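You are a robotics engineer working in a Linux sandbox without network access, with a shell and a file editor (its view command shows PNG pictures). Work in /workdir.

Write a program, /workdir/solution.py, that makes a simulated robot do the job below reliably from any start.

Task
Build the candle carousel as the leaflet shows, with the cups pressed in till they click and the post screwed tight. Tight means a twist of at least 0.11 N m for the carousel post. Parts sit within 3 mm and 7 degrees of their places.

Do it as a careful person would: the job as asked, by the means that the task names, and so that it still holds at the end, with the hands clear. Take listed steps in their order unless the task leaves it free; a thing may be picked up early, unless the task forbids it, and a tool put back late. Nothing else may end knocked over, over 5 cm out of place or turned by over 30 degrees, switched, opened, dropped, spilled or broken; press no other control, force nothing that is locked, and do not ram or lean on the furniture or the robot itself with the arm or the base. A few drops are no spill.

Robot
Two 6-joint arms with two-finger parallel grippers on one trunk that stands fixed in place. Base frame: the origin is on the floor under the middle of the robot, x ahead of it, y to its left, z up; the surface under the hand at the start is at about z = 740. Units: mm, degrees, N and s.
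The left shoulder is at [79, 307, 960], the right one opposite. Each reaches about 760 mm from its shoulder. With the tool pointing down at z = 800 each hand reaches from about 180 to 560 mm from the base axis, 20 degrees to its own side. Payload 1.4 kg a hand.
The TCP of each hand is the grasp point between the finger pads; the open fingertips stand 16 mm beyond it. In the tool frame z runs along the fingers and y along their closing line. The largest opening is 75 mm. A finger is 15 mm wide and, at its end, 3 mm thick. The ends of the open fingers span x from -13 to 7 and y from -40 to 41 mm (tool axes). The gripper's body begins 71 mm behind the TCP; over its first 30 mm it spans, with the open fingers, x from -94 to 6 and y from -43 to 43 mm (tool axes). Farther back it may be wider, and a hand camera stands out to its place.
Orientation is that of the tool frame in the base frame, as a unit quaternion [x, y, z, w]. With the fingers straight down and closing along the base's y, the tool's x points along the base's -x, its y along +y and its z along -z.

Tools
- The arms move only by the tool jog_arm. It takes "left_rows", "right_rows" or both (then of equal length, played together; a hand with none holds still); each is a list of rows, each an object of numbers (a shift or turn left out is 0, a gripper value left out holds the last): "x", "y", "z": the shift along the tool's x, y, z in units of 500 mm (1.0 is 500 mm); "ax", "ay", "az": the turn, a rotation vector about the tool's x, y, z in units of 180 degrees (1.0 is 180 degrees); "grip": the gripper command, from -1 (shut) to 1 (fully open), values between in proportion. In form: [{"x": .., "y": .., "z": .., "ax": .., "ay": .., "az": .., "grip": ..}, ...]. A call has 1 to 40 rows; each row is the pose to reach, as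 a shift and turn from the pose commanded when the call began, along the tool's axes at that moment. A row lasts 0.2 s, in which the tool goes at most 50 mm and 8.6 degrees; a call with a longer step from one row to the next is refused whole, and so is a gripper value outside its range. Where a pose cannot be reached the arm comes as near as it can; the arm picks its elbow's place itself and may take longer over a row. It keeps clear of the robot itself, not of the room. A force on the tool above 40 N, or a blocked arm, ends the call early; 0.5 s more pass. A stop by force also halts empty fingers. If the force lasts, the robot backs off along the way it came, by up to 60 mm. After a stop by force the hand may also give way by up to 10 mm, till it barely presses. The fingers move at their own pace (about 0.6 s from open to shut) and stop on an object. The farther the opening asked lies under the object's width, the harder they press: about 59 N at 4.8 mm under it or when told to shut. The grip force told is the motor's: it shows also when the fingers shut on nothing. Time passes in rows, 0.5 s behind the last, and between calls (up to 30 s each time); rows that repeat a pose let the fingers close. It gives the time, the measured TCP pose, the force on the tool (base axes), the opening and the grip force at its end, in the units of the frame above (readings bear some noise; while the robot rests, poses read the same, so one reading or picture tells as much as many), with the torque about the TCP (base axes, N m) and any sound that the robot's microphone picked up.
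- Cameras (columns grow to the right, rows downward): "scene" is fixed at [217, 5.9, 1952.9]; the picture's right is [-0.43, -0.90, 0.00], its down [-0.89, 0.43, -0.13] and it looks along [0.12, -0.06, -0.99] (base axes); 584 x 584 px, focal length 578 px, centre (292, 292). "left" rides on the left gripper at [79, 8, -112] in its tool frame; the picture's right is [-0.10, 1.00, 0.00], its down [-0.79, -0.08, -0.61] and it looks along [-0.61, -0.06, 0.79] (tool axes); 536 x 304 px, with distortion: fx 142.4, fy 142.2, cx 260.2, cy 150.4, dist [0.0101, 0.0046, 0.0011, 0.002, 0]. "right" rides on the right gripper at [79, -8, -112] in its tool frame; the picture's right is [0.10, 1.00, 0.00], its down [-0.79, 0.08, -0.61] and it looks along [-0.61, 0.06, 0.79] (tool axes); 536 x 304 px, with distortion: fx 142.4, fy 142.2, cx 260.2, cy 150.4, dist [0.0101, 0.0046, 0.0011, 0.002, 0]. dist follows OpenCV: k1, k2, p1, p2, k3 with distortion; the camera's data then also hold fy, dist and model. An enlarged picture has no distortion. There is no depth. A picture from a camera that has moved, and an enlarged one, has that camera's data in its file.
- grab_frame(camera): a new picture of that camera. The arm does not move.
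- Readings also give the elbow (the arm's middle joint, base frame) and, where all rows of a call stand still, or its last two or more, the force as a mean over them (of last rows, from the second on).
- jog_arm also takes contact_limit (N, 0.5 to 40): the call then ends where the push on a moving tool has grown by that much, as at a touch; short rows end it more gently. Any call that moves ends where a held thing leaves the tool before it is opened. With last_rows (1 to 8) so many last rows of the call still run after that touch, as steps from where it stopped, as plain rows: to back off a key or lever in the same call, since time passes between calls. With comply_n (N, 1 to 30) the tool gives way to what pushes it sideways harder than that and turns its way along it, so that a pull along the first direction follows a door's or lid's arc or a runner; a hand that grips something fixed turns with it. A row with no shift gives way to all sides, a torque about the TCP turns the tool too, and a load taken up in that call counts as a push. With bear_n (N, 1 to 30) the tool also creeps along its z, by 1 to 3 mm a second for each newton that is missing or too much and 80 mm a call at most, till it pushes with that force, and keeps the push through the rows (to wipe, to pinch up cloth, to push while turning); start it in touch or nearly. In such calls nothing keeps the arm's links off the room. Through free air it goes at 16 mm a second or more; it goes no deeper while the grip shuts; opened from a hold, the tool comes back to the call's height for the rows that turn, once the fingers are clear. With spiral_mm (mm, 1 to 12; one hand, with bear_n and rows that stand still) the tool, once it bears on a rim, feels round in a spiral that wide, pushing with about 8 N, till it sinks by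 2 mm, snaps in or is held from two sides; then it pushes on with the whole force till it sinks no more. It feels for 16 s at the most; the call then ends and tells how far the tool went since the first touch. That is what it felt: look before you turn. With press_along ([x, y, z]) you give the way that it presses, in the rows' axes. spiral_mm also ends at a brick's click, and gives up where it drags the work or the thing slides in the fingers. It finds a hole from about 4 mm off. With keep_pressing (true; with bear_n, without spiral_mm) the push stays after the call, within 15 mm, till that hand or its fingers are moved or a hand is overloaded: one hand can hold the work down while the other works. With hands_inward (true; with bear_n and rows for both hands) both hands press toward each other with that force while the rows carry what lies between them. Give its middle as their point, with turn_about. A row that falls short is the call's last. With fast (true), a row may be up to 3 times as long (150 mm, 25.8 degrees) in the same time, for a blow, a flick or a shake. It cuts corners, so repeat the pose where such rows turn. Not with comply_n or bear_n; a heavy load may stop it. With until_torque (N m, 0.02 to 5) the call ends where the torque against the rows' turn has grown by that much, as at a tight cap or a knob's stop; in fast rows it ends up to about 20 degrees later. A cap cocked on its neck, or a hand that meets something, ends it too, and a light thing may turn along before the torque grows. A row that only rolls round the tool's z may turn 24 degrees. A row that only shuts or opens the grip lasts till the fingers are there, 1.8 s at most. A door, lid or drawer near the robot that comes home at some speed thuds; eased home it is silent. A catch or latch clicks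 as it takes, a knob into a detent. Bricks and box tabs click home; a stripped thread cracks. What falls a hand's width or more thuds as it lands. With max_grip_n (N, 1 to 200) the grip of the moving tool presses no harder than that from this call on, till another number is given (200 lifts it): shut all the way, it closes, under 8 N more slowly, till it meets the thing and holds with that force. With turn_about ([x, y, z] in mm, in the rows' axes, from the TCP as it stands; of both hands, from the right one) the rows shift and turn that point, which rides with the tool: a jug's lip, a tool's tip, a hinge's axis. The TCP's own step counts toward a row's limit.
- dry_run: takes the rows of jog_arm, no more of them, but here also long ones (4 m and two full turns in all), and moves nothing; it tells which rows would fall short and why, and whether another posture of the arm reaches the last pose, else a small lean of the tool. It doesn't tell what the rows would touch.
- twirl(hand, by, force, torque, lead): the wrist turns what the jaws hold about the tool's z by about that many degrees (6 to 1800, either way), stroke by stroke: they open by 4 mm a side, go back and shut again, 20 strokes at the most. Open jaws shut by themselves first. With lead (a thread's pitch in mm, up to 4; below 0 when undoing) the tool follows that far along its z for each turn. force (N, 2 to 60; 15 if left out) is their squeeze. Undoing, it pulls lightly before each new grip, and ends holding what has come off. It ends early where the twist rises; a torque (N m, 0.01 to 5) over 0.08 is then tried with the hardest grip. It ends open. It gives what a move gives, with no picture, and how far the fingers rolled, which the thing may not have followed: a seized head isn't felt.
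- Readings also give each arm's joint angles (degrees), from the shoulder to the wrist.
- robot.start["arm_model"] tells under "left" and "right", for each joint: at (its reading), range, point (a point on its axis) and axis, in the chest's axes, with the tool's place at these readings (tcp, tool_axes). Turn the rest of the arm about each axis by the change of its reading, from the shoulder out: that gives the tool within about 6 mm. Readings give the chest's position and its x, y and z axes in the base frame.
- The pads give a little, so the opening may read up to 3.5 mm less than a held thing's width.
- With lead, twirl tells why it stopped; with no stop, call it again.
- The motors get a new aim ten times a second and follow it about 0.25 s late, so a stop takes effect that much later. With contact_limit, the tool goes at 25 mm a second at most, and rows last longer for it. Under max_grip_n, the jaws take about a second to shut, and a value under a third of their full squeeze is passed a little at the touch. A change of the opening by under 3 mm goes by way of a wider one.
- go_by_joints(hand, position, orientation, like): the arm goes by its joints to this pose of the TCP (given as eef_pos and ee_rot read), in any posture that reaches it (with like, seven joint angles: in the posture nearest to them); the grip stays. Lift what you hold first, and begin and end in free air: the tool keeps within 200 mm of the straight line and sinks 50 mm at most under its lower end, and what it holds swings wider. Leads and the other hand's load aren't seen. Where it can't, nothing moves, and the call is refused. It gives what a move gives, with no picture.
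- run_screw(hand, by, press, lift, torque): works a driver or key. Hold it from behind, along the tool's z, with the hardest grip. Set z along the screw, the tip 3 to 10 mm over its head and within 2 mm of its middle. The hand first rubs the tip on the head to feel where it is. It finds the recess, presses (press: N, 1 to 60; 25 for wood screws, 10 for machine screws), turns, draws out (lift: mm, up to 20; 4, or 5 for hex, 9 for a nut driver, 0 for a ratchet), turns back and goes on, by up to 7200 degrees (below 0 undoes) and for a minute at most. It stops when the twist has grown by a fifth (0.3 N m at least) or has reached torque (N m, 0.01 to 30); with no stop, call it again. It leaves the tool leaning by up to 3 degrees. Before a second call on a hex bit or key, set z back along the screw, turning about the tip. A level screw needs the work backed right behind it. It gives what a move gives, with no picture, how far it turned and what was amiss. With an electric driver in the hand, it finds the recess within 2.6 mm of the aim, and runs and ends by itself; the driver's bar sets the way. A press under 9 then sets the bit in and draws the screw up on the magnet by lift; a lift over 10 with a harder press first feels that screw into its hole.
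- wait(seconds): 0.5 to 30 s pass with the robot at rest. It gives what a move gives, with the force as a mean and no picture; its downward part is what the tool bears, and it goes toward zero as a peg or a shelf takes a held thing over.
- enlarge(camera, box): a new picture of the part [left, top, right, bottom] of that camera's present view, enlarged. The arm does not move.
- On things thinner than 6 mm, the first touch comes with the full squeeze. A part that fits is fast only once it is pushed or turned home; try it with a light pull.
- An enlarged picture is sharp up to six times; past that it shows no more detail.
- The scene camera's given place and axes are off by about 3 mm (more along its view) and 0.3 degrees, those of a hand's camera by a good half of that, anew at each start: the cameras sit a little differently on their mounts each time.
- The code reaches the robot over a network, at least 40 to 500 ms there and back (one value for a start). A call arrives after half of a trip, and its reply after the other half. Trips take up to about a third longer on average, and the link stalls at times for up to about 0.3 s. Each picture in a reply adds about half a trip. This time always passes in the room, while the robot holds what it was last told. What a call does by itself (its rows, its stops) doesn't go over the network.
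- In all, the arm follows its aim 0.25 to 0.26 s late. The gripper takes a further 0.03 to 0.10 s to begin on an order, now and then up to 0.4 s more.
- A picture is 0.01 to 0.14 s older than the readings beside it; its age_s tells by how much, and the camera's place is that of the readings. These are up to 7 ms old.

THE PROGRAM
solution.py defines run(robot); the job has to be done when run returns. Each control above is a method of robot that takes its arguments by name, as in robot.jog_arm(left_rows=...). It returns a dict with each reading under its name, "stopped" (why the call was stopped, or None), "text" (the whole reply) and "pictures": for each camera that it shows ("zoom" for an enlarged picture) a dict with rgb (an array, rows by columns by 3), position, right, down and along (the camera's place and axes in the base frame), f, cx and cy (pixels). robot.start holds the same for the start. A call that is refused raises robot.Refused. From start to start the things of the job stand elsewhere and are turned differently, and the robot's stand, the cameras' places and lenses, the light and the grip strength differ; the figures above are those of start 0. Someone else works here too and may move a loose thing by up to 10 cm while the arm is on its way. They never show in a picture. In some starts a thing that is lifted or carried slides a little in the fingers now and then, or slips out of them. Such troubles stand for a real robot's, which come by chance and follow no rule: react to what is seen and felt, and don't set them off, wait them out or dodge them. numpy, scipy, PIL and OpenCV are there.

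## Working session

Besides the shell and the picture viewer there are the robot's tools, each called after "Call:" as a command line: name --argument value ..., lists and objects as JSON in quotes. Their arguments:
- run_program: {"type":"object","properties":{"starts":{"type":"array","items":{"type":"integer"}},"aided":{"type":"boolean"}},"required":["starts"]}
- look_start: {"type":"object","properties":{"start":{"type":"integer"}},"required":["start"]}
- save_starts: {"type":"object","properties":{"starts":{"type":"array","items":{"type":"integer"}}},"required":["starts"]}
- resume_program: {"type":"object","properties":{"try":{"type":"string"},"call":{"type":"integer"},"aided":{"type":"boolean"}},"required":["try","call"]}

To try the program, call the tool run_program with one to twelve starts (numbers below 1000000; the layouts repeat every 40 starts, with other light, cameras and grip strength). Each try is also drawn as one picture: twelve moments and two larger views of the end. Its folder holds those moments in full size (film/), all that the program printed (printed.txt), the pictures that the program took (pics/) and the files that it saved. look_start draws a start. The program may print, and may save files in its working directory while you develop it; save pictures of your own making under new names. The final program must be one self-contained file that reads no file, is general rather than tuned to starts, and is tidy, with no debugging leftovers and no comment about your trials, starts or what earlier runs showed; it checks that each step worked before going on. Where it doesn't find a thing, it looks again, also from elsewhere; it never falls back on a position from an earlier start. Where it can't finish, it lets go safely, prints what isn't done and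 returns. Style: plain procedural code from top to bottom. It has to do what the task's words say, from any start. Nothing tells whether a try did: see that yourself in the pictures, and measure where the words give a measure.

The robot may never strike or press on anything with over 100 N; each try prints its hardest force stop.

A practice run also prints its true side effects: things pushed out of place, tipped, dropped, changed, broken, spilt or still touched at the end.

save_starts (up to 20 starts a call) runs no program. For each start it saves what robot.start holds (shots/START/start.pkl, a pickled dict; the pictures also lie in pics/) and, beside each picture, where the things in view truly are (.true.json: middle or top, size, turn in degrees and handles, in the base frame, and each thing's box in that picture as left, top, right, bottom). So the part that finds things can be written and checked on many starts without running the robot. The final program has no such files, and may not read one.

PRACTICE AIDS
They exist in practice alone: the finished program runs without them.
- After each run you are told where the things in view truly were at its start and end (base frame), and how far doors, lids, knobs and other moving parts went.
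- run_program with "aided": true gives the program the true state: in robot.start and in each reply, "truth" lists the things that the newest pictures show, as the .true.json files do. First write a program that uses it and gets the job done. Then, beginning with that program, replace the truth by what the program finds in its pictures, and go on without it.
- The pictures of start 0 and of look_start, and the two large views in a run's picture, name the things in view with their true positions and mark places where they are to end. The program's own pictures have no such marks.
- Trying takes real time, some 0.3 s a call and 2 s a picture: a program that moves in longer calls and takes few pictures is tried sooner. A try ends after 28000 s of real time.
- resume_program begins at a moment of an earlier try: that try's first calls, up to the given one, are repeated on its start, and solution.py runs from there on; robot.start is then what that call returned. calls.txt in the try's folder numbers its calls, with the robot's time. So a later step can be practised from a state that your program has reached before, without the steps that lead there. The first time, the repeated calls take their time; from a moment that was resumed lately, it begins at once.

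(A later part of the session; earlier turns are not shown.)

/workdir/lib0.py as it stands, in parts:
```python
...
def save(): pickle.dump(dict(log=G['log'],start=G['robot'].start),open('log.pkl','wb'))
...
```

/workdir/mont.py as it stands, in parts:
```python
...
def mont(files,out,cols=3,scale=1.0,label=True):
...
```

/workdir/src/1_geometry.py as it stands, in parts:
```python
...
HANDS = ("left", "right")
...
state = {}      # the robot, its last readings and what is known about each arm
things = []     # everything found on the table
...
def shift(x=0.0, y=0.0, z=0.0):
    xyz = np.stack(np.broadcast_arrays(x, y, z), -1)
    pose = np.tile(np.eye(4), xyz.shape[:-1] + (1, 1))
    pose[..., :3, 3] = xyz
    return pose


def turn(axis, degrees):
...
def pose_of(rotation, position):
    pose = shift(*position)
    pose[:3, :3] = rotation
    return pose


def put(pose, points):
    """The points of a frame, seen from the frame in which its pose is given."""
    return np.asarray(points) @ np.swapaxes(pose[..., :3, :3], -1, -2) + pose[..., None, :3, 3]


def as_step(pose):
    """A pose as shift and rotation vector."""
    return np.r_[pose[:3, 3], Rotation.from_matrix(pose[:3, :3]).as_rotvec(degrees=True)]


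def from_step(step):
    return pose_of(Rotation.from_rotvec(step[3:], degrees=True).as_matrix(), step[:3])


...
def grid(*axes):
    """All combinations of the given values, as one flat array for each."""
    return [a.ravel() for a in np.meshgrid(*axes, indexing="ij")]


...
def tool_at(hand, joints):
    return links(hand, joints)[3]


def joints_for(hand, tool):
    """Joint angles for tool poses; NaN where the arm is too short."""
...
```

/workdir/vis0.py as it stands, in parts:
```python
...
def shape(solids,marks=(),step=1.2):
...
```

View /workdir/v/a.png

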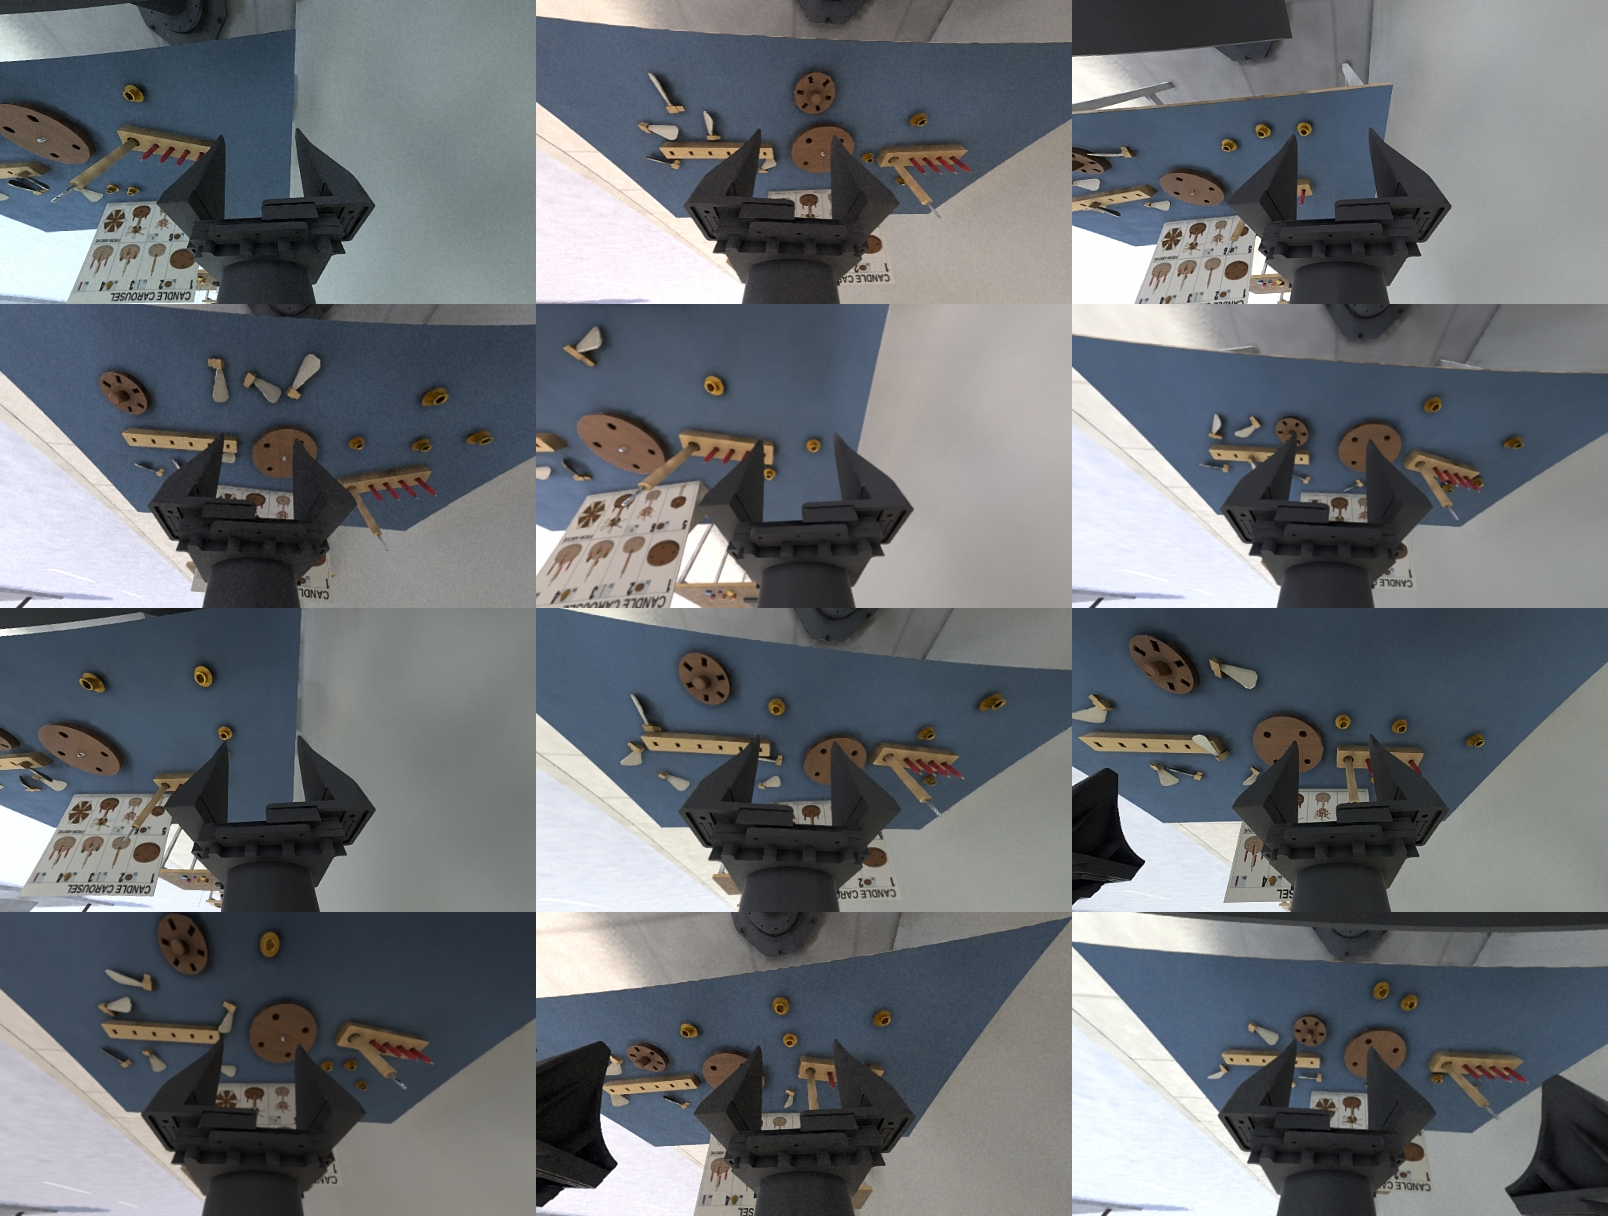

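```bash
cd /workdir && cat > /tmp/p.py <<'E'
import pickle,sys,numpy as np,cv2
from PIL import Image
ims=[]
for s in range(20):
    p=pickle.load(open(f'shots/{s}/start.pkl','rb'))['pictures']['scene']
    xs=np.arange(1200,0,-4.);ys=np.arange(900,-1000,-4.);P=np.dstack([*np.meshgrid(xs,ys,indexing='ij'),np.full((len(xs),len(ys)),740.)])-p['position']
    z=P@p['along'];u=P@p['right']/z*p['f']+p['cx'];v=P@p['down']/z*p['f']+p['cy']
    im=cv2.remap(p['rgb'],u.astype(np.float32),v.astype(np.float32),cv2.INTER_LINEAR)
    for y in(800,600,400,0,-600,-800): cv2.line(im,(int((900-y)/4),0),(int((900-y)/4),300),(255,255,0) if y!=600 else (255,0,0))
    for x in(200,800): cv2.line(im,(0,int((1200-x)/4)),(500,int((1200-x)/4)),(255,255,0))
    cv2.putText(im,str(s),(5,20),0,.7,(0,255,0),2);ims.append(Image.fromarray(im))
sys.path.insert(0,'.');from mont import mont
mont(ims,'v/a.png',4)
E
python /tmp/p.py
```

```text
(no output)
```

View /workdir/v/a.png

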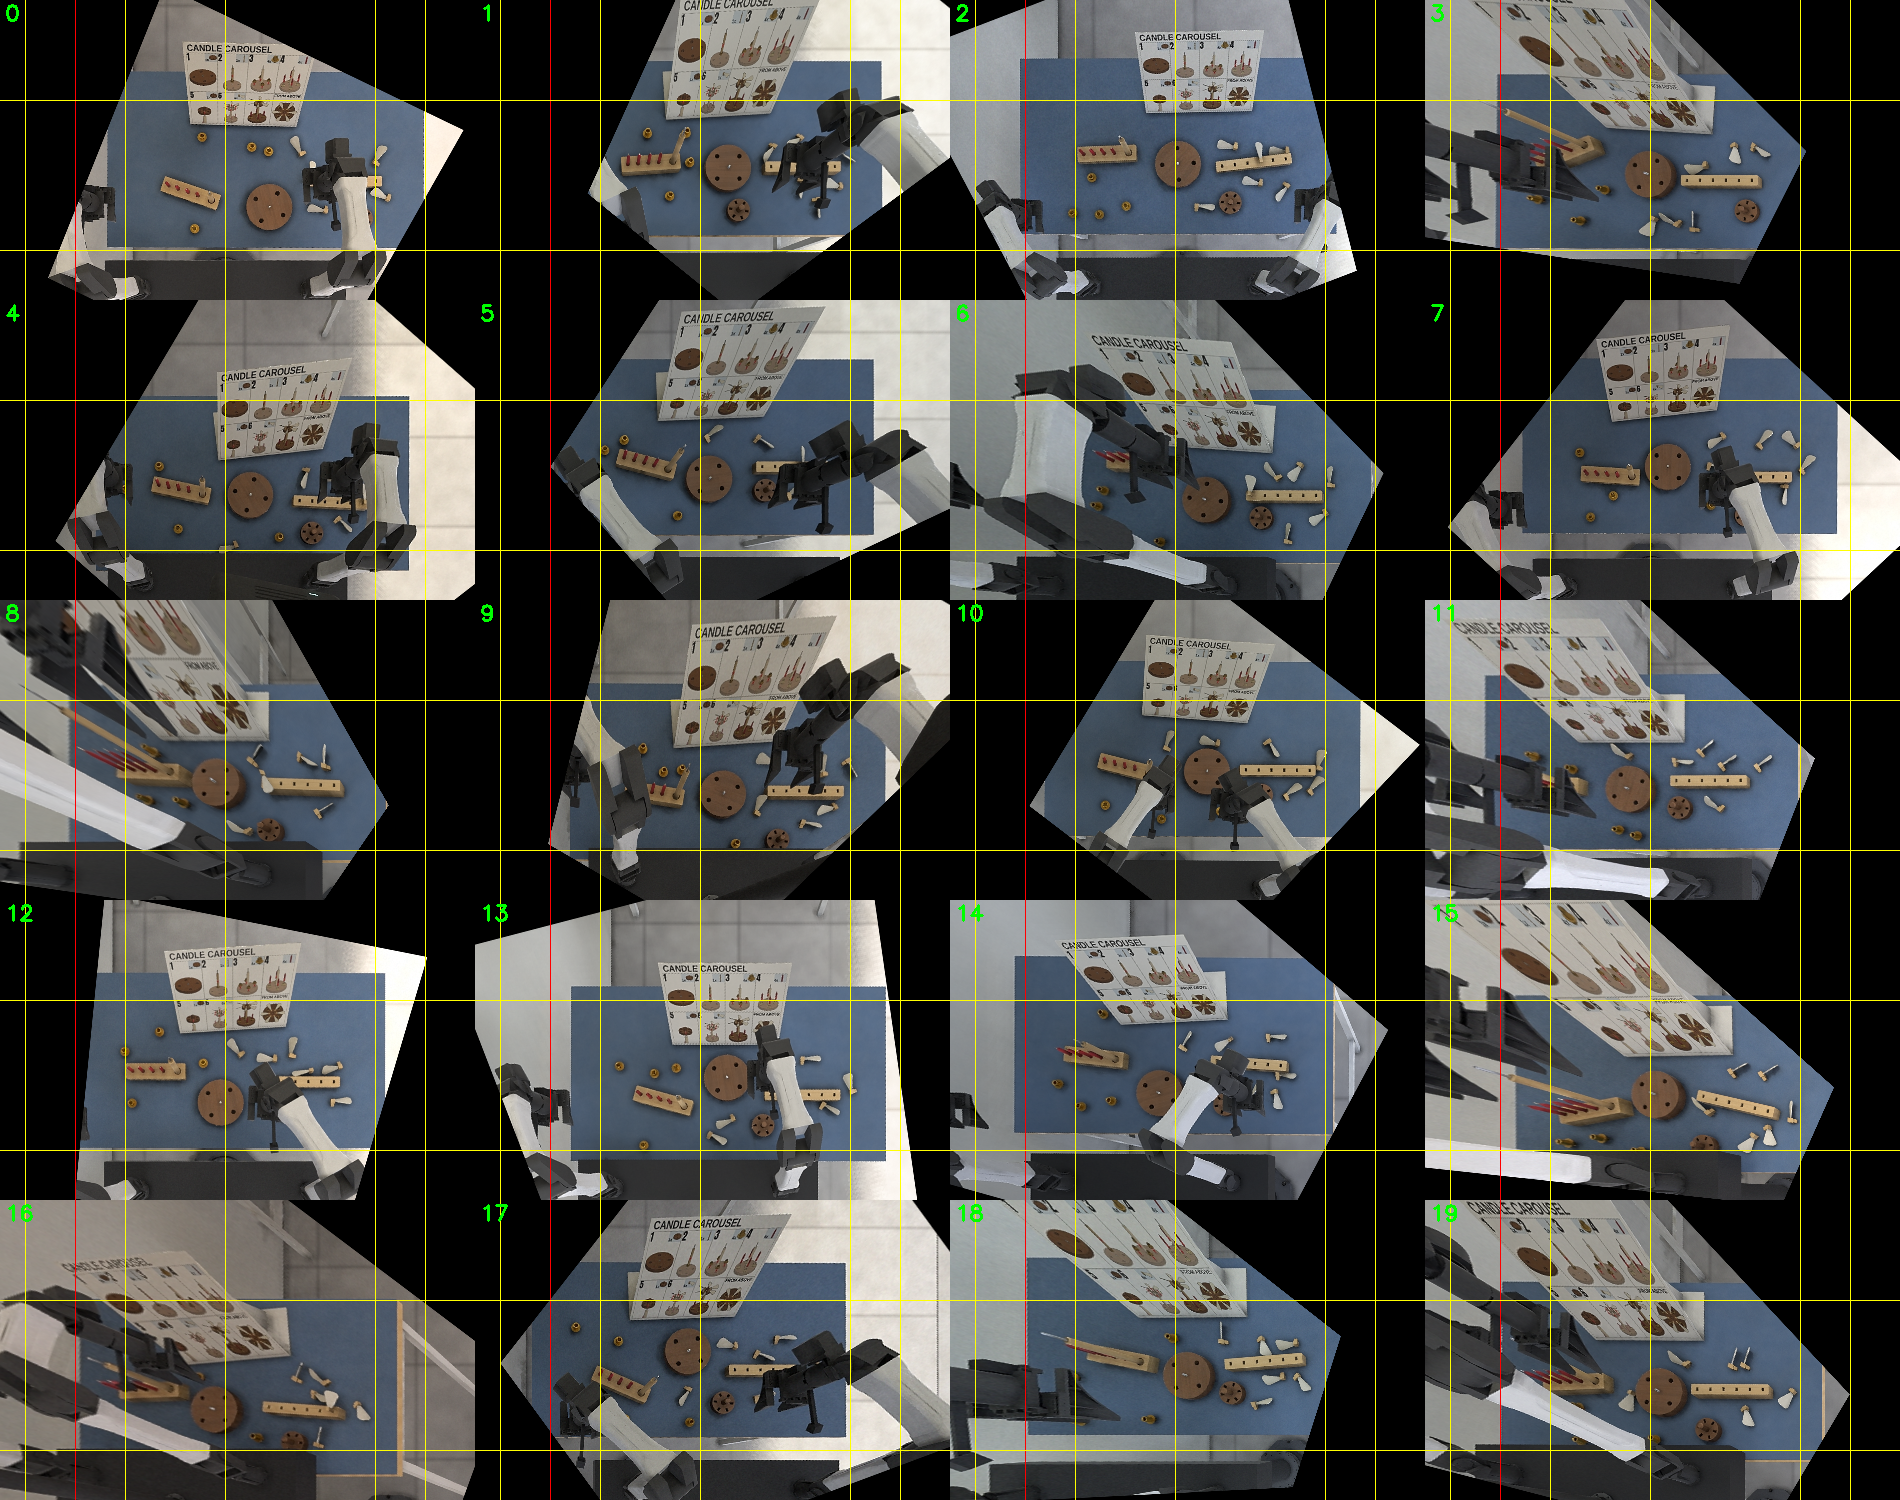

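```bash
cd /workdir
cat > /tmp/p.py <<'E'
import pickle,sys,numpy as np,cv2
from PIL import Image
np.set_printoptions(precision=2,suppress=True,linewidth=170)
def feat(rgb):
    l=np.log(cv2.GaussianBlur(rgb.astype(np.float32),(0,0),.8)+6)
    return np.dstack([l[...,0]-l[...,1],l[...,2]-l[...,1],l.mean(2)])
pics=[l for s in [15,3,8,2,14] for l in pickle.load(open(f'runs/005_start{s}/log.pkl','rb'))['log']]
pics+=[l for s in [0,4,9] for l in pickle.load(open(f'runs/004_start{s}/log.pkl','rb'))['log'][::2]]
F=[];C=[]
for p in pics:
    f=feat(p['rgb']);m=(f[...,1]-f[...,0]>.22)
    if m.mean()<.1: continue
    t=np.median(f[m],0);g=np.hypot(cv2.Sobel(f[...,2],-1,1,0),cv2.Sobel(f[...,2],-1,0,1))<.25
    F.append((f-t)[g][::7]);C.append(p['rgb'][g][::7])
F=np.vstack(F);C=np.vstack(C);print(len(F))
out=[]
for a,b,ra,rb in[(0,1,(-.3,1.6),(-1.7,.3)),(0,2,(-.3,1.6),(-2,1.5)),(1,2,(-1.7,.3),(-2,1.5))]:
    im=np.full((600,600,3),255,np.uint8);u=((F[:,a]-ra[0])/(ra[1]-ra[0])*600).astype(int).clip(0,599);v=((rb[1]-F[:,b])/(rb[1]-rb[0])*600).astype(int).clip(0,599)
    n=np.zeros((600,600));np.add.at(n,(v,u),1);im[v,u]=C;im[n<2]=255
    for x in np.arange(-2,2,.2):
        U=int((x-ra[0])/(ra[1]-ra[0])*600);V=int((rb[1]-x)/(rb[1]-rb[0])*600);cv2.line(im,(U,0),(U,600),(0,200,0));cv2.line(im,(0,V),(600,V),(0,200,0));cv2.putText(im,'%.1f'%x,(U,595),0,.4,(0,0,0));cv2.putText(im,'%.1f'%x,(0,V),0,.4,(0,0,0))
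    out.append(im)
Image.fromarray(np.hstack(out)).save('v/a.png')
E
python /tmp/p.py
```

```text
4784556
```

View /workdir/v/a.png

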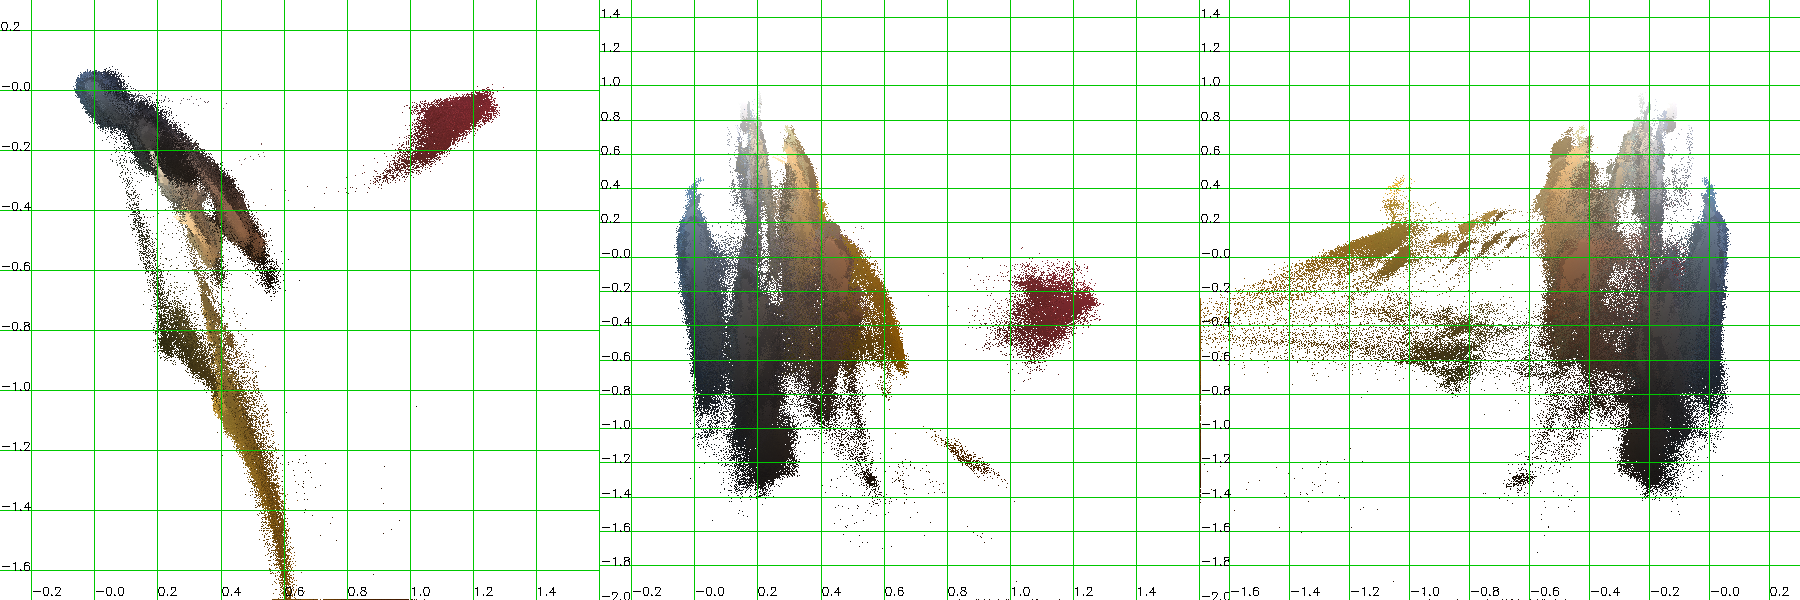

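```bash
cd /workdir && cat > src/2_models.py <<'E'


# ---------------------------------------------------------------- shapes of the things

def ring(radius, z=0.0, count=24):
    angle = np.arange(count) * 2 * np.pi / count
    return np.c_[radius * np.cos(angle), radius * np.sin(angle), np.full(count, z)]


def lathe(*profile, count=24):
    return np.vstack([ring(radius, z, count) for radius, z in profile])


def oblong(half_x, half_y, z=0.0):
    return np.array([[half_x, half_y, z], [-half_x, half_y, z], [-half_x, -half_y, z], [half_x, -half_y, z]], float)


def slab(xs, ys, zs):
    return np.column_stack(grid(xs, ys, zs)).astype(float)


def make_model(solids, holes=(), step=1.2):
    """A shape of convex solids (corners, colour) and hole outlines, with points sampled along all edges."""
    edges, planes = [], []
    for number, (corners, _) in enumerate(solids):
        hull = ConvexHull(corners)
        planes.append(np.unique(hull.equations.round(5), axis=0))
        for face, (vertices, neighbours) in enumerate(zip(hull.simplices, hull.neighbors)):
            for k, other in enumerate(neighbours):
                first, second = hull.equations[[face, other], :3]
                if other > face and first @ second < 0.99999:
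                    edges.append(np.r_[corners[np.delete(vertices, k)].ravel(), first, second, number])
    for outline in holes:
        for start, end in zip(outline, np.roll(outline, -1, 0)):
            edges.append(np.r_[start, end, 0, 0, 1, 0, 0, 1, -1])
    edges = np.array(edges)
    length = norm(edges[:, 3:6] - edges[:, :3], axis=1)
    count = np.maximum(1, np.round(length / step)).astype(int)
    where = np.concatenate([(np.arange(n) + 0.5) / n for n in count])[:, None]
    each = np.repeat(edges, count, 0)
    span = each[:, 3:6] - each[:, :3]
    corners = np.vstack([solid[0] for solid in solids])
    middle = (corners.min(0) + corners.max(0)) / 2
    return dict(solids=solids, holes=holes, planes=planes, corners=corners, middle=middle,
                radius=norm(corners - middle, axis=1).max(), point=each[:, :3] + where * span,
                along=span / norm(span, axis=1, keepdims=True), first=each[:, 6:9], second=each[:, 9:12],
                solid=each[:, 12].astype(int), length=np.repeat(length / count, count))


def vane_solids():
    """Block, peg and pitched blade; the origin is under the block, x runs along the blade."""
    block = np.vstack([oblong(7.35, 5.35, z) for z in (0, 18)]
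                      + [oblong(a, b, z) for z in (0.65, 17.35) for a, b in ((8, 5.35), (7.35, 6))])
    peg = np.vstack([oblong(6, 3.5), oblong(6, 3.5, -10.5), oblong(4.8, 2.3, -12)])
    arc = np.radians([0, 22, 44, 66, 88, 105])
    half = np.vstack([[8, 5.2], np.c_[60 + 12 * np.cos(arc), 6.4 + 12 * np.sin(arc)]])
    blade = [(x, side * y, z) for x, y in half for side in (-1, 1) for z in (-1.2, 1.2)]
    return [(block, "wood"), (peg, "wood"), (put(BLADE, blade), "white")]


def finger_solids(opening):
    """The two fingers in the tool frame, each as a tip and a root."""
    tip = slab((-6, 4.7), (0.25, 2.5), [16]), slab((-8, 6.3), (0.25, 3), [14])
    middle = slab((-29, 6.3), (0.7, 7.4), [-12])
    root = slab((-75, 6.2), (2.3, 26), [-55])
    return [(np.vstack(part) * [1, side, 1] + [0, side * opening / 2, 0], "dark")
            for part in ((*tip, middle), (middle, root)) for side in (-1, 1)]


def moved(solids, pose):
    return [(put(pose, corners), colour) for corners, colour in solids]


BLADE = shift(z=11) @ turn(X, 35)
BASE_HEIGHT = 20.0
CUP_HOLES = turn(Z, 90.0 * np.arange(4)) @ shift(62)
SOCKETS = turn(Z, 60.0 * np.arange(6)) @ shift(32)
RACKED_CANDLES = shift(40.0 * np.arange(4) - 90, 0, 8)
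RACKED_POST = shift(85, 0, 8)

CANDLE = [(lathe((6.5, 0), (6.5, 65), (1.5, 74)), "red")]
POST = [(lathe((10, 0), (10, 158), (8, 160)), "wood"), (lathe((3, 160), (3, 191.5), (1.5, 193), count=12), "steel")]
CANDLE_RACK = [(slab((-115, 115), (-30, 30), (0, 28)), "wood")]
MODELS = {
    "base": make_model([(lathe((90, -BASE_HEIGHT), (90, -0.7), (89.3, 0), count=96), "brown"),
                        (lathe((4, 0), (4, 12), (3, 13), count=16), "steel")], put(CUP_HOLES, ring(8.6)), 2.5),
    "post": make_model(POST, step=2.5),
    "cup": make_model([(lathe((10.5, 0), (10.5, 14.5), (10, 15)), "brass"),
                       (lathe((18, 0), (18, -1), (10.3, -3.2), count=32), "brass"),
                       (lathe((7.3, -3.2), (7.3, -13)), "brass")], [ring(6.7, 15)]),
    "candle": make_model(CANDLE),
    "hub": make_model([(lathe((44, -17), (44, 0), count=48), "brown"), (lathe((11, 0), (11, 24), (8, 27)), "brown")],
                      put(SOCKETS, oblong(7.0, 4.5))),
    "vane": make_model(vane_solids()),
    "candle rack": make_model(CANDLE_RACK, step=3),
    "full rack": make_model(CANDLE_RACK + moved(POST, RACKED_POST)
                            + [solid for seat in RACKED_CANDLES for solid in moved(CANDLE, seat)], step=3),
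    "vane rack": make_model([(slab((-155, 155), (-20, 20), (0, 26)), "wood")], step=3),
    "leaflet": make_model([(np.vstack([slab((0, 160), (-212, 212), [0]), slab((150, 160), (-212, 212), [265])]),
                            "white")], step=8),
}


def add_thing(kind, pose, on=None):
    things.append(dict(kind=kind, pose=pose, on=on, done=False))
    return things[-1]


def all_of(kind):
    return [thing for thing in things if thing["kind"] == kind]


def relocate(thing, pose):
    """Note a thing's new pose; what it carries goes along."""
    change = pose @ inv(thing["pose"])
    thing["pose"] = pose
    for other in things:
        if other["on"] is thing:
            relocate(other, change @ other["pose"])


def middle_of(thing):
    return put(thing["pose"], [MODELS[thing["kind"]]["middle"]])[0]


def others(*left_out):
    return [thing for thing in things if not any(thing is one for one in left_out)]
E
cat > src/3_vision.py <<'E'


# ---------------------------------------------------------------- pictures

# Log red/green, log blue/green and log brightness, each against the table's.
COLOURS = {"table": (0.0, 0.0, -0.1), "dark": (0.19, -0.2, -0.6), "white": (0.21, -0.27, 0.35),
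           "wood": (0.34, -0.5, 0.3), "brown": (0.44, -0.44, -0.15), "brass": (0.43, -1.05, -0.1),
           "red": (1.05, -0.12, -0.3)}
GREY = np.array([0.18, -0.19])
GRIPPER_BODY = [slab((-94, 6), (-62, 62), (-101, -55)), lathe((32, -160), (32, -101)) - [44, 0, 0]]


def colour_shares(camera, rgb):
    """For each pixel, how likely it is to show each of the colours."""
    log = np.log(cv2.GaussianBlur(rgb.astype(np.float32), (0, 0), 0.8) + 6)
    tone = np.dstack([log[..., 0] - log[..., 1], log[..., 2] - log[..., 1], log.mean(2)])
    blue = tone[..., 1] - tone[..., 0] > 0.22
    if blue.mean() > 0.1 or ("table tone", camera) not in state:
        state["table tone", camera] = np.median(tone[blue], 0)
    tone -= state["table tone", camera]
    likelihood = {"steel": 0.0}
    for colour, (red, blue, light) in COLOURS.items():
        way = np.array([red, blue]) - GREY
        strength = norm(way)
        way /= strength
        spread = 0.03 + 0.2 * strength, 0.025 + 0.06 * strength, 0.45
        a, b = tone[..., 0] - red, tone[..., 1] - blue
        distance = ((a * way[0] + b * way[1]) / spread[0]) ** 2 + ((b * way[0] - a * way[1]) / spread[1]) ** 2
        distance += ((tone[..., 2] - light) / spread[2]) ** 2
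        likelihood[colour] = (1 + distance / 8) ** -5.5 / np.prod(spread)
    total = sum(likelihood.values())
    shares = {colour: (value / total).astype(np.float32) for colour, value in likelihood.items()}
    shares["steel"] = shares["dark"] + shares["white"]
    return shares


def camera_pose(raw):
    axes = Rotation.from_matrix(np.column_stack([raw["right"], raw["down"], raw["along"]]))
    return pose_of(axes.as_matrix(), raw["position"])


def project(picture, points):
    seen = put(inv(picture["eye"]), points)
    return seen[..., :2] / np.maximum(seen[..., 2:], 5.0) * picture["f"] + picture["centre"]


def on_level(picture, pixel, height):
    """Where the ray through a pixel meets a level plane."""
    ray = picture["eye"][:3, :3] @ np.r_[(pixel - picture["centre"]) / picture["f"], 1]
    return picture["eye"][:3, 3] + ray * (height - picture["eye"][2, 3]) / min(ray[2], -0.02)


def pixel_size(picture, point):
    return max(put(inv(picture["eye"]), [point])[0, 2], 20.0) / picture["f"]


def fill(canvas, pixels, value):
    outline = cv2.convexHull(np.round(np.clip(pixels - 0.5, -4000, 4000) * 8).astype(np.int32))
    cv2.fillConvexPoly(canvas, outline, value, cv2.LINE_8, 3)


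def develop(camera, raw):
    """Prepare an enlarged picture: the camera's true pose, the colours and what the hand hides."""
    picture = dict(eye=camera_pose(raw), f=raw["f"], centre=np.array([raw["cx"], raw["cy"]]), fingers=[],
                   shares=colour_shares(camera, raw["rgb"]), hidden=np.zeros(raw["rgb"].shape[:2], np.uint8),
                   lab=cv2.GaussianBlur(cv2.cvtColor(raw["rgb"].astype(np.float32) / 255, cv2.COLOR_RGB2Lab),
                                        (0, 0), 0.8))
    if camera in HANDS:
        arm = state[camera]
        picture["joints"] = joints_for(camera, picture["eye"] @ inv(arm["told mount"]))
        picture["tool"] = tool_at(camera, picture["joints"] + arm["offsets"])
        picture["eye"] = picture["tool"] @ arm["mount"]
        for corners in [solid[0] for solid in finger_solids(opening_of(camera))] + GRIPPER_BODY:
            corners = put(picture["tool"], corners)
            picture["fingers"].append(ConvexHull(corners).equations)
            fill(picture["hidden"], project(picture, corners), 1)
    return picture


def snap(camera, points, margin=8.0):
    """An enlarged picture that takes in the given points."""
    native = state["robot"].start["pictures"][camera]
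    eye = tool_of(camera) @ state[camera]["mount"] if camera in HANDS else camera_pose(native)
    view = dict(eye=eye, f=native["f"], centre=np.array([native["cx"], native["cy"]]))
    size = np.array(native["rgb"].shape[1::-1], float)
    pixels = np.clip(project(view, points), 0, size)
    half = np.ptp(pixels, axis=0) / 2 + margin / pixel_size(view, np.mean(points, 0))
    half = size / 2 * np.clip(np.max(2 * half / size), 1 / 6, 0.8)
    middle = np.clip((pixels.min(0) + pixels.max(0)) / 2, half, size - half)
    box = [round(float(value), 1) for value in (*(middle - half), *(middle + half))]
    return develop(camera, state["robot"].enlarge(camera=camera, box=box)["pictures"]["zoom"])


# ---------------------------------------------------------------- fitting a model to the edges in a picture

def behind(planes, eye, points, grow):
    """Which points a convex solid, grown a little, hides from the eye."""
    height = points @ planes[:, :3].T + planes[:, 3] - grow
    rate = (eye - points) @ planes[:, :3].T
    cross = -height / np.where(abs(rate) < 1e-9, 1e-9, rate)
    return np.min(np.where(rate >= 0, cross, 1), 1) > np.max(np.where(rate < 0, cross, 0), 1) + 1e-4


def visible_edges(model, pose, picture, around):
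    """The model's edge points that the picture shows, which of them are outline, and the outline's share in view."""
    eye = picture["eye"][:3, 3]
    own_eye = put(inv(pose), [eye])[0]
    front = [np.sum((own_eye - model["point"]) * model[face], 1) > 0 for face in ("first", "second")]
    outline = front[0] != front[1]
    crease = (np.sum(model["first"] * model["second"], 1) < 0.8) | (model["solid"] < 0)
    index = np.flatnonzero(outline | front[0] & crease)
    for number, planes in enumerate(model["planes"]):
        index = index[~behind(planes, own_eye, model["point"][index], -0.05) | (model["solid"][index] == number)]
    whole = outline[index].sum()
    pixels = project(picture, put(pose, model["point"][index]))
    index = index[np.all((pixels > 3) & (pixels < np.array(picture["hidden"].shape[::-1]) - 3), 1)]
    for planes in picture["fingers"]:
        index = index[~behind(planes, eye, put(pose, model["point"][index]), 1.0)]
    ray = put(pose, [model["middle"]])[0] - eye
    for thing in around:
        other, way = MODELS[thing["kind"]], middle_of(thing) - eye
        if norm(way - ray * np.clip(way @ ray / (ray @ ray), 0, 1)) < other["radius"] + model["radius"]:
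            into = inv(thing["pose"])
            for planes in other["planes"]:
                index = index[~behind(planes, put(into, [eye])[0], put(into @ pose, model["point"][index]), 0.5)]
    return index, outline[index], outline[index].sum() / max(whole, 1)


def find_edges(model, pose, picture, index, outline, reach):
    """Look across each edge point for the picture's edge: how far off it lies (mm), and how clear it is."""
    points = put(pose, model["point"][index])
    sight = points - picture["eye"][:3, 3]
    across = np.cross(model["along"][index] @ pose[:3, :3].T, sight)
    across /= norm(across, axis=1, keepdims=True) + 1e-9
    outward = (model["first"] + model["second"])[index] @ pose[:3, :3].T
    across *= np.where(np.sum(across * outward, 1) < 0, -1, 1)[:, None]
    pixels = project(picture, points)
    normal = project(picture, points + model["along"][index] @ pose[:3, :3].T * 0.01) - pixels
    normal = normal[:, ::-1] * [1, -1] / (norm(normal, axis=1, keepdims=True) + 1e-12)
    per_mm = np.sum((project(picture, points + across * 0.01) - pixels) * normal, 1) * 100
    normal *= np.sign(per_mm)[:, None]
    steps = np.arange(-np.ceil(reach) - 2, np.ceil(reach) + 2.1, 0.5)
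    lines = (pixels[:, None] + normal[:, None] * steps[:, None] - 0.5).astype(np.float32)

    def sample(image):
        return cv2.remap(image, lines, None, cv2.INTER_LINEAR, borderMode=cv2.BORDER_REPLICATE)

    lab = sample(picture["lab"])
    slope = norm(lab[:, 2:] - lab[:, :-2], axis=2)
    before, here, after = slope[:, 2:-4], slope[:, 3:-3], slope[:, 4:-2]
    clear = np.minimum(here / 6, 1) * (here >= before) * (here >= after)
    colours = np.array([colour for _, colour in model["solids"]])[model["solid"][index]]
    for colour in set(colours):
        own, rows = sample(picture["shares"][colour]), outline & (colours == colour)
        clear[rows] *= np.minimum((0.2 + own[rows, :-8]) * (1.4 - own[rows, 8:]), 1)
    hole = model["solid"][index] < 0
    inward = np.sum(across * (model["along"][index] @ turn(Z, 90)[:3, :3].T @ pose[:3, :3].T), 1)
    darker = (lab[:, :-8, 0] - lab[:, 8:, 0]) * np.sign(inward)[:, None]
    clear[hole] *= np.clip(darker[hole] / 8, 0, 1)
    best = np.argmax(clear * np.exp(-(steps[4:-4] / reach) ** 2), 1)
    before, here, after, clear = (a[np.arange(len(best)), best] for a in (before, here, after, clear))
    offset = steps[4:-4][best] + np.clip(0.25 * (before - after) / np.minimum(before - 2 * here + after, -1e-6), -1, 1)
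    return points, across, offset / np.maximum(abs(per_mm), 1e-6), clear


def fit(model, guess, picture, spread, reach, around=(), axes=np.eye(4), prior=None):
    """Move a model onto its edges in the picture, from up to reach mm off; gives its pose and a quality of 0 to 1.

    The spread tells how far it may shift and turn from the prior pose, along the given axes.
    """
    prior = guess if prior is None else prior
    pixel = pixel_size(picture, put(guess, [model["middle"]])[0])
    to_axes = np.kron(np.eye(2), axes[:3, :3].T) / np.array(spread, float)[:, None]
    firm = to_axes.T @ to_axes
    pose, quality = guess, 0.0
    for search in np.r_[np.geomspace(max(reach / pixel, 2.5), 2.5, 6), 2.0, 2.0]:
        index, outline, share = visible_edges(model, pose, picture, around)
        if outline.sum() < 8:
            return pose, 0.0
        points, across, offset, clear = find_edges(model, pose, picture, index, outline, search)
        jacobian = np.c_[across, np.radians(np.cross(points - pose[:3, 3], across))]
        back = np.r_[prior[:3, 3] - pose[:3, 3], as_step(prior @ inv(pose))[3:]]
        noise = np.hypot(0.15, 0.2 * search * pixel)
        trust = clear * model["length"][index] / 4 * np.where(outline | (model["solid"][index] < 0), 1, 0.3)
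        step = np.zeros(6)
        for width in (3, 2, 1.5, 1.5):
            weight = trust / noise ** 2 / (1 + ((offset - jacobian @ step) / (width * noise)) ** 2) ** 2
            step = np.linalg.solve(jacobian.T @ (jacobian * weight[:, None]) + firm,
                                   jacobian.T @ (weight * offset) + firm @ back)
        pose = pose_of(from_step(step)[:3, :3] @ pose[:3, :3], pose[:3, 3] + step[:3])
        hit = np.minimum(clear * 3, 1) * (abs(offset - jacobian @ step) < max(0.9 * pixel, 0.45))
        counted = model["length"][index] * (outline | (model["solid"][index] < 0))
        quality = hit @ counted / counted.sum() * min(1.0, share / 0.25)
    return pose, quality


# ---------------------------------------------------------------- searching a picture for a shape

def match(model, poses, picture, reach, around=()):
    """Slide each of the poses level by up to reach mm, to where its colours fit best; best poses first."""
    middles = put(poses, [model["middle"]])[:, 0]
    pixel = pixel_size(picture, middles.mean(0))
    shrink = max(1.0, model["radius"] / pixel / 28)
    corners = project(picture, put(poses, model["corners"])) / shrink
    border = int(np.ceil(reach / pixel / shrink))
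    low = np.floor(corners.min((0, 1))) - 3
    size = (np.ceil(corners.max((0, 1))) + 3 - low).astype(int)
    if size.max() > 400:
        return []
    warp = np.c_[np.eye(2) / shrink, border - low + 0.5 / shrink - 0.5]
    hidden = picture["hidden"].copy()
    colours = sorted({colour for _, colour in model["solids"]})
    for thing in around:
        for points, colour in MODELS[thing["kind"]]["solids"]:
            if colour in colours and thing["kind"] != "leaflet":
                fill(hidden, project(picture, put(thing["pose"], points)), 1)

    def window(image):
        image = cv2.GaussianBlur(image * (1 - hidden), (0, 0), 0.4 * shrink)
        return cv2.warpAffine(image, warp, tuple(size + 2 * border))

    shares = picture["shares"]
    own = sum(shares[colour] for colour in colours if colour != "steel")
    gains = [window(shares[colour] - 0.3 - 0.7 * shares["table"]) for colour in colours] + [window(-0.7 * own)]
    gains += [window(0.3 - own)] if len(model["holes"]) else []
    ends = np.cumsum([len(points) for points, _ in model["solids"]])[:-1]
    found = []
    for pose, middle, pixels in zip(poses, middles, corners - low):
        labels = np.zeros(size[::-1], np.uint8)
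        depths = [norm(put(pose, points).mean(0) - picture["eye"][:3, 3]) for points, _ in model["solids"]]
        pieces = np.split(pixels, ends)
        for k in np.argsort(depths)[::-1]:
            fill(labels, pieces[k], 1 + colours.index(model["solids"][k][1]))
        labels[(cv2.dilate(labels, np.ones((5, 5))) > 0) & (labels == 0)] = len(colours) + 1
        if pose[:3, 2] @ (picture["eye"][:3, 3] - middle) > 0:
            for outline in model["holes"]:
                fill(labels, project(picture, put(pose, outline)) / shrink - low, len(colours) + 2)
        score = sum(cv2.matchTemplate(gain, (labels == 1 + k).astype(np.float32), cv2.TM_CCORR)
                    for k, gain in enumerate(gains))
        _, best, _, place = cv2.minMaxLoc(score)
        pixel_found = project(picture, [middle])[0] + (np.array(place) - border) * shrink
        found.append((best, shift(*(on_level(picture, pixel_found, middle[2]) - middle)) @ pose))
    return [pose for _, pose in sorted(found, key=lambda entry: -entry[0])]


def blobs(picture, colour, height, least_area, around):
    """The places of patches of one colour that no known thing explains, largest first."""
    hidden = picture["hidden"].copy()
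    for thing in around:
        for points, _ in MODELS[thing["kind"]]["solids"]:
            fill(hidden, project(picture, put(thing["pose"], points)), 1)
    patches = (picture["shares"][colour] > 0.5) & (cv2.dilate(hidden, np.ones((5, 5))) == 0)
    patches = cv2.morphologyEx(patches.astype(np.uint8), cv2.MORPH_OPEN, np.ones((2, 2)))
    _, _, stats, centres = cv2.connectedComponentsWithStats(patches)
    found = []
    for pixels, centre in zip(stats[1:, cv2.CC_STAT_AREA], centres[1:]):
        place = on_level(picture, centre + 0.5, height)
        area = pixels * pixel_size(picture, place) ** 2
        if pixels > 12 and area > least_area and 90 < place[0] < 950 and -850 < place[1] < 700:
            found.append((area, place))
    return [place for _, place in sorted(found, key=lambda entry: -entry[0])]
E
python - <<'E'
exec(open('/workdir/src/1_geometry.py').read());exec(open('/workdir/src/2_models.py').read())
np.set_printoptions(precision=2,suppress=True,linewidth=170)
for kind in ['vane','cup','hub']:
    m=MODELS[kind];H=[ConvexHull(s[0]) for s in m['solids']]
    def cen(h):
        c=h.points.mean(0);v=abs(np.linalg.det(h.points[h.simplices]-c));return (v@(h.points[h.simplices].sum(1)+c)/4)/v.sum()
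    com=sum(h.volume*cen(h) for h in H)/sum(h.volume for h in H);print(kind,com)
    h=ConvexHull(m['corners']);P=np.unique(h.equations.round(4),axis=0)
    for p in P:
        foot=com-p[:3]*(p[:3]@com+p[3]);d=P[:,:3]@foot+P[:,3]
        if d.max()<1e-2 and (kind=='vane' or -.01<np.arctan2(p[1],p[0])<.14 or abs(p[2])>.999):
            up=-p[:3];print('  tilt',np.degrees(np.arccos(up[2])).round(1),'pitch',np.degrees(-np.arcsin(up[0])).round(1),'roll',np.degrees(np.arctan2(up[1],up[2])).round(1),'h',-p[3],'comh',-(p[:3]@com+p[3]))
E
```

```text
vane [21.14  0.    8.19]
  tilt 90.0 pitch -90.0 roll 0.0 h 8.0 comh 29.138088521826674
  tilt 90.0 pitch -8.3 roll 90.0 h 7.0034 comh 10.072650453369233
  tilt 76.9 pitch -4.2 roll -76.9 h 6.218 comh 9.62156786358039
  tilt 143.2 pitch 6.6 roll 143.7 h 18.402 comh 9.417475214537795
  tilt 144.4 pitch 6.7 roll 145.0 h 18.5499 comh 9.416949486126336
cup [-0.    0.    2.41]
  tilt 0.0 pitch -0.0 roll -0.0 h 13.0 comh 15.407161098693532
  tilt 180.0 pitch 0.0 roll 180.0 h 15.0 comh 12.592838901306468
  tilt 48.2 pitch 47.7 roll -8.3 h 14.0591 comh 15.662991440059502
  tilt 48.4 pitch 48.1 roll -6.3 h 14.0624 comh 15.660032821202897
  tilt 117.5 pitch 61.6 roll -165.9 h 15.9306 comh 14.818732288513457
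  tilt 117.2 pitch 62.2 roll -169.2 h 15.9271 comh 14.82534236512797
hub [ 0.   -0.   -6.61]
  tilt 0.0 pitch 0.0 roll -0.0 h 17.0 comh 10.390722703653179
  tilt 180.0 pitch 0.0 roll -180.0 h 27.0 comh 33.60927729634682
  tilt 143.2 pitch 36.4 roll -174.4 h 26.3679 comh 31.65862647572563
  tilt 143.1 pitch 36.8 roll -177.2 h 26.3796 comh 31.66305627069965
  tilt 90.0 pitch 86.3 roll -90.0 h 43.9058 comh 43.9058
```

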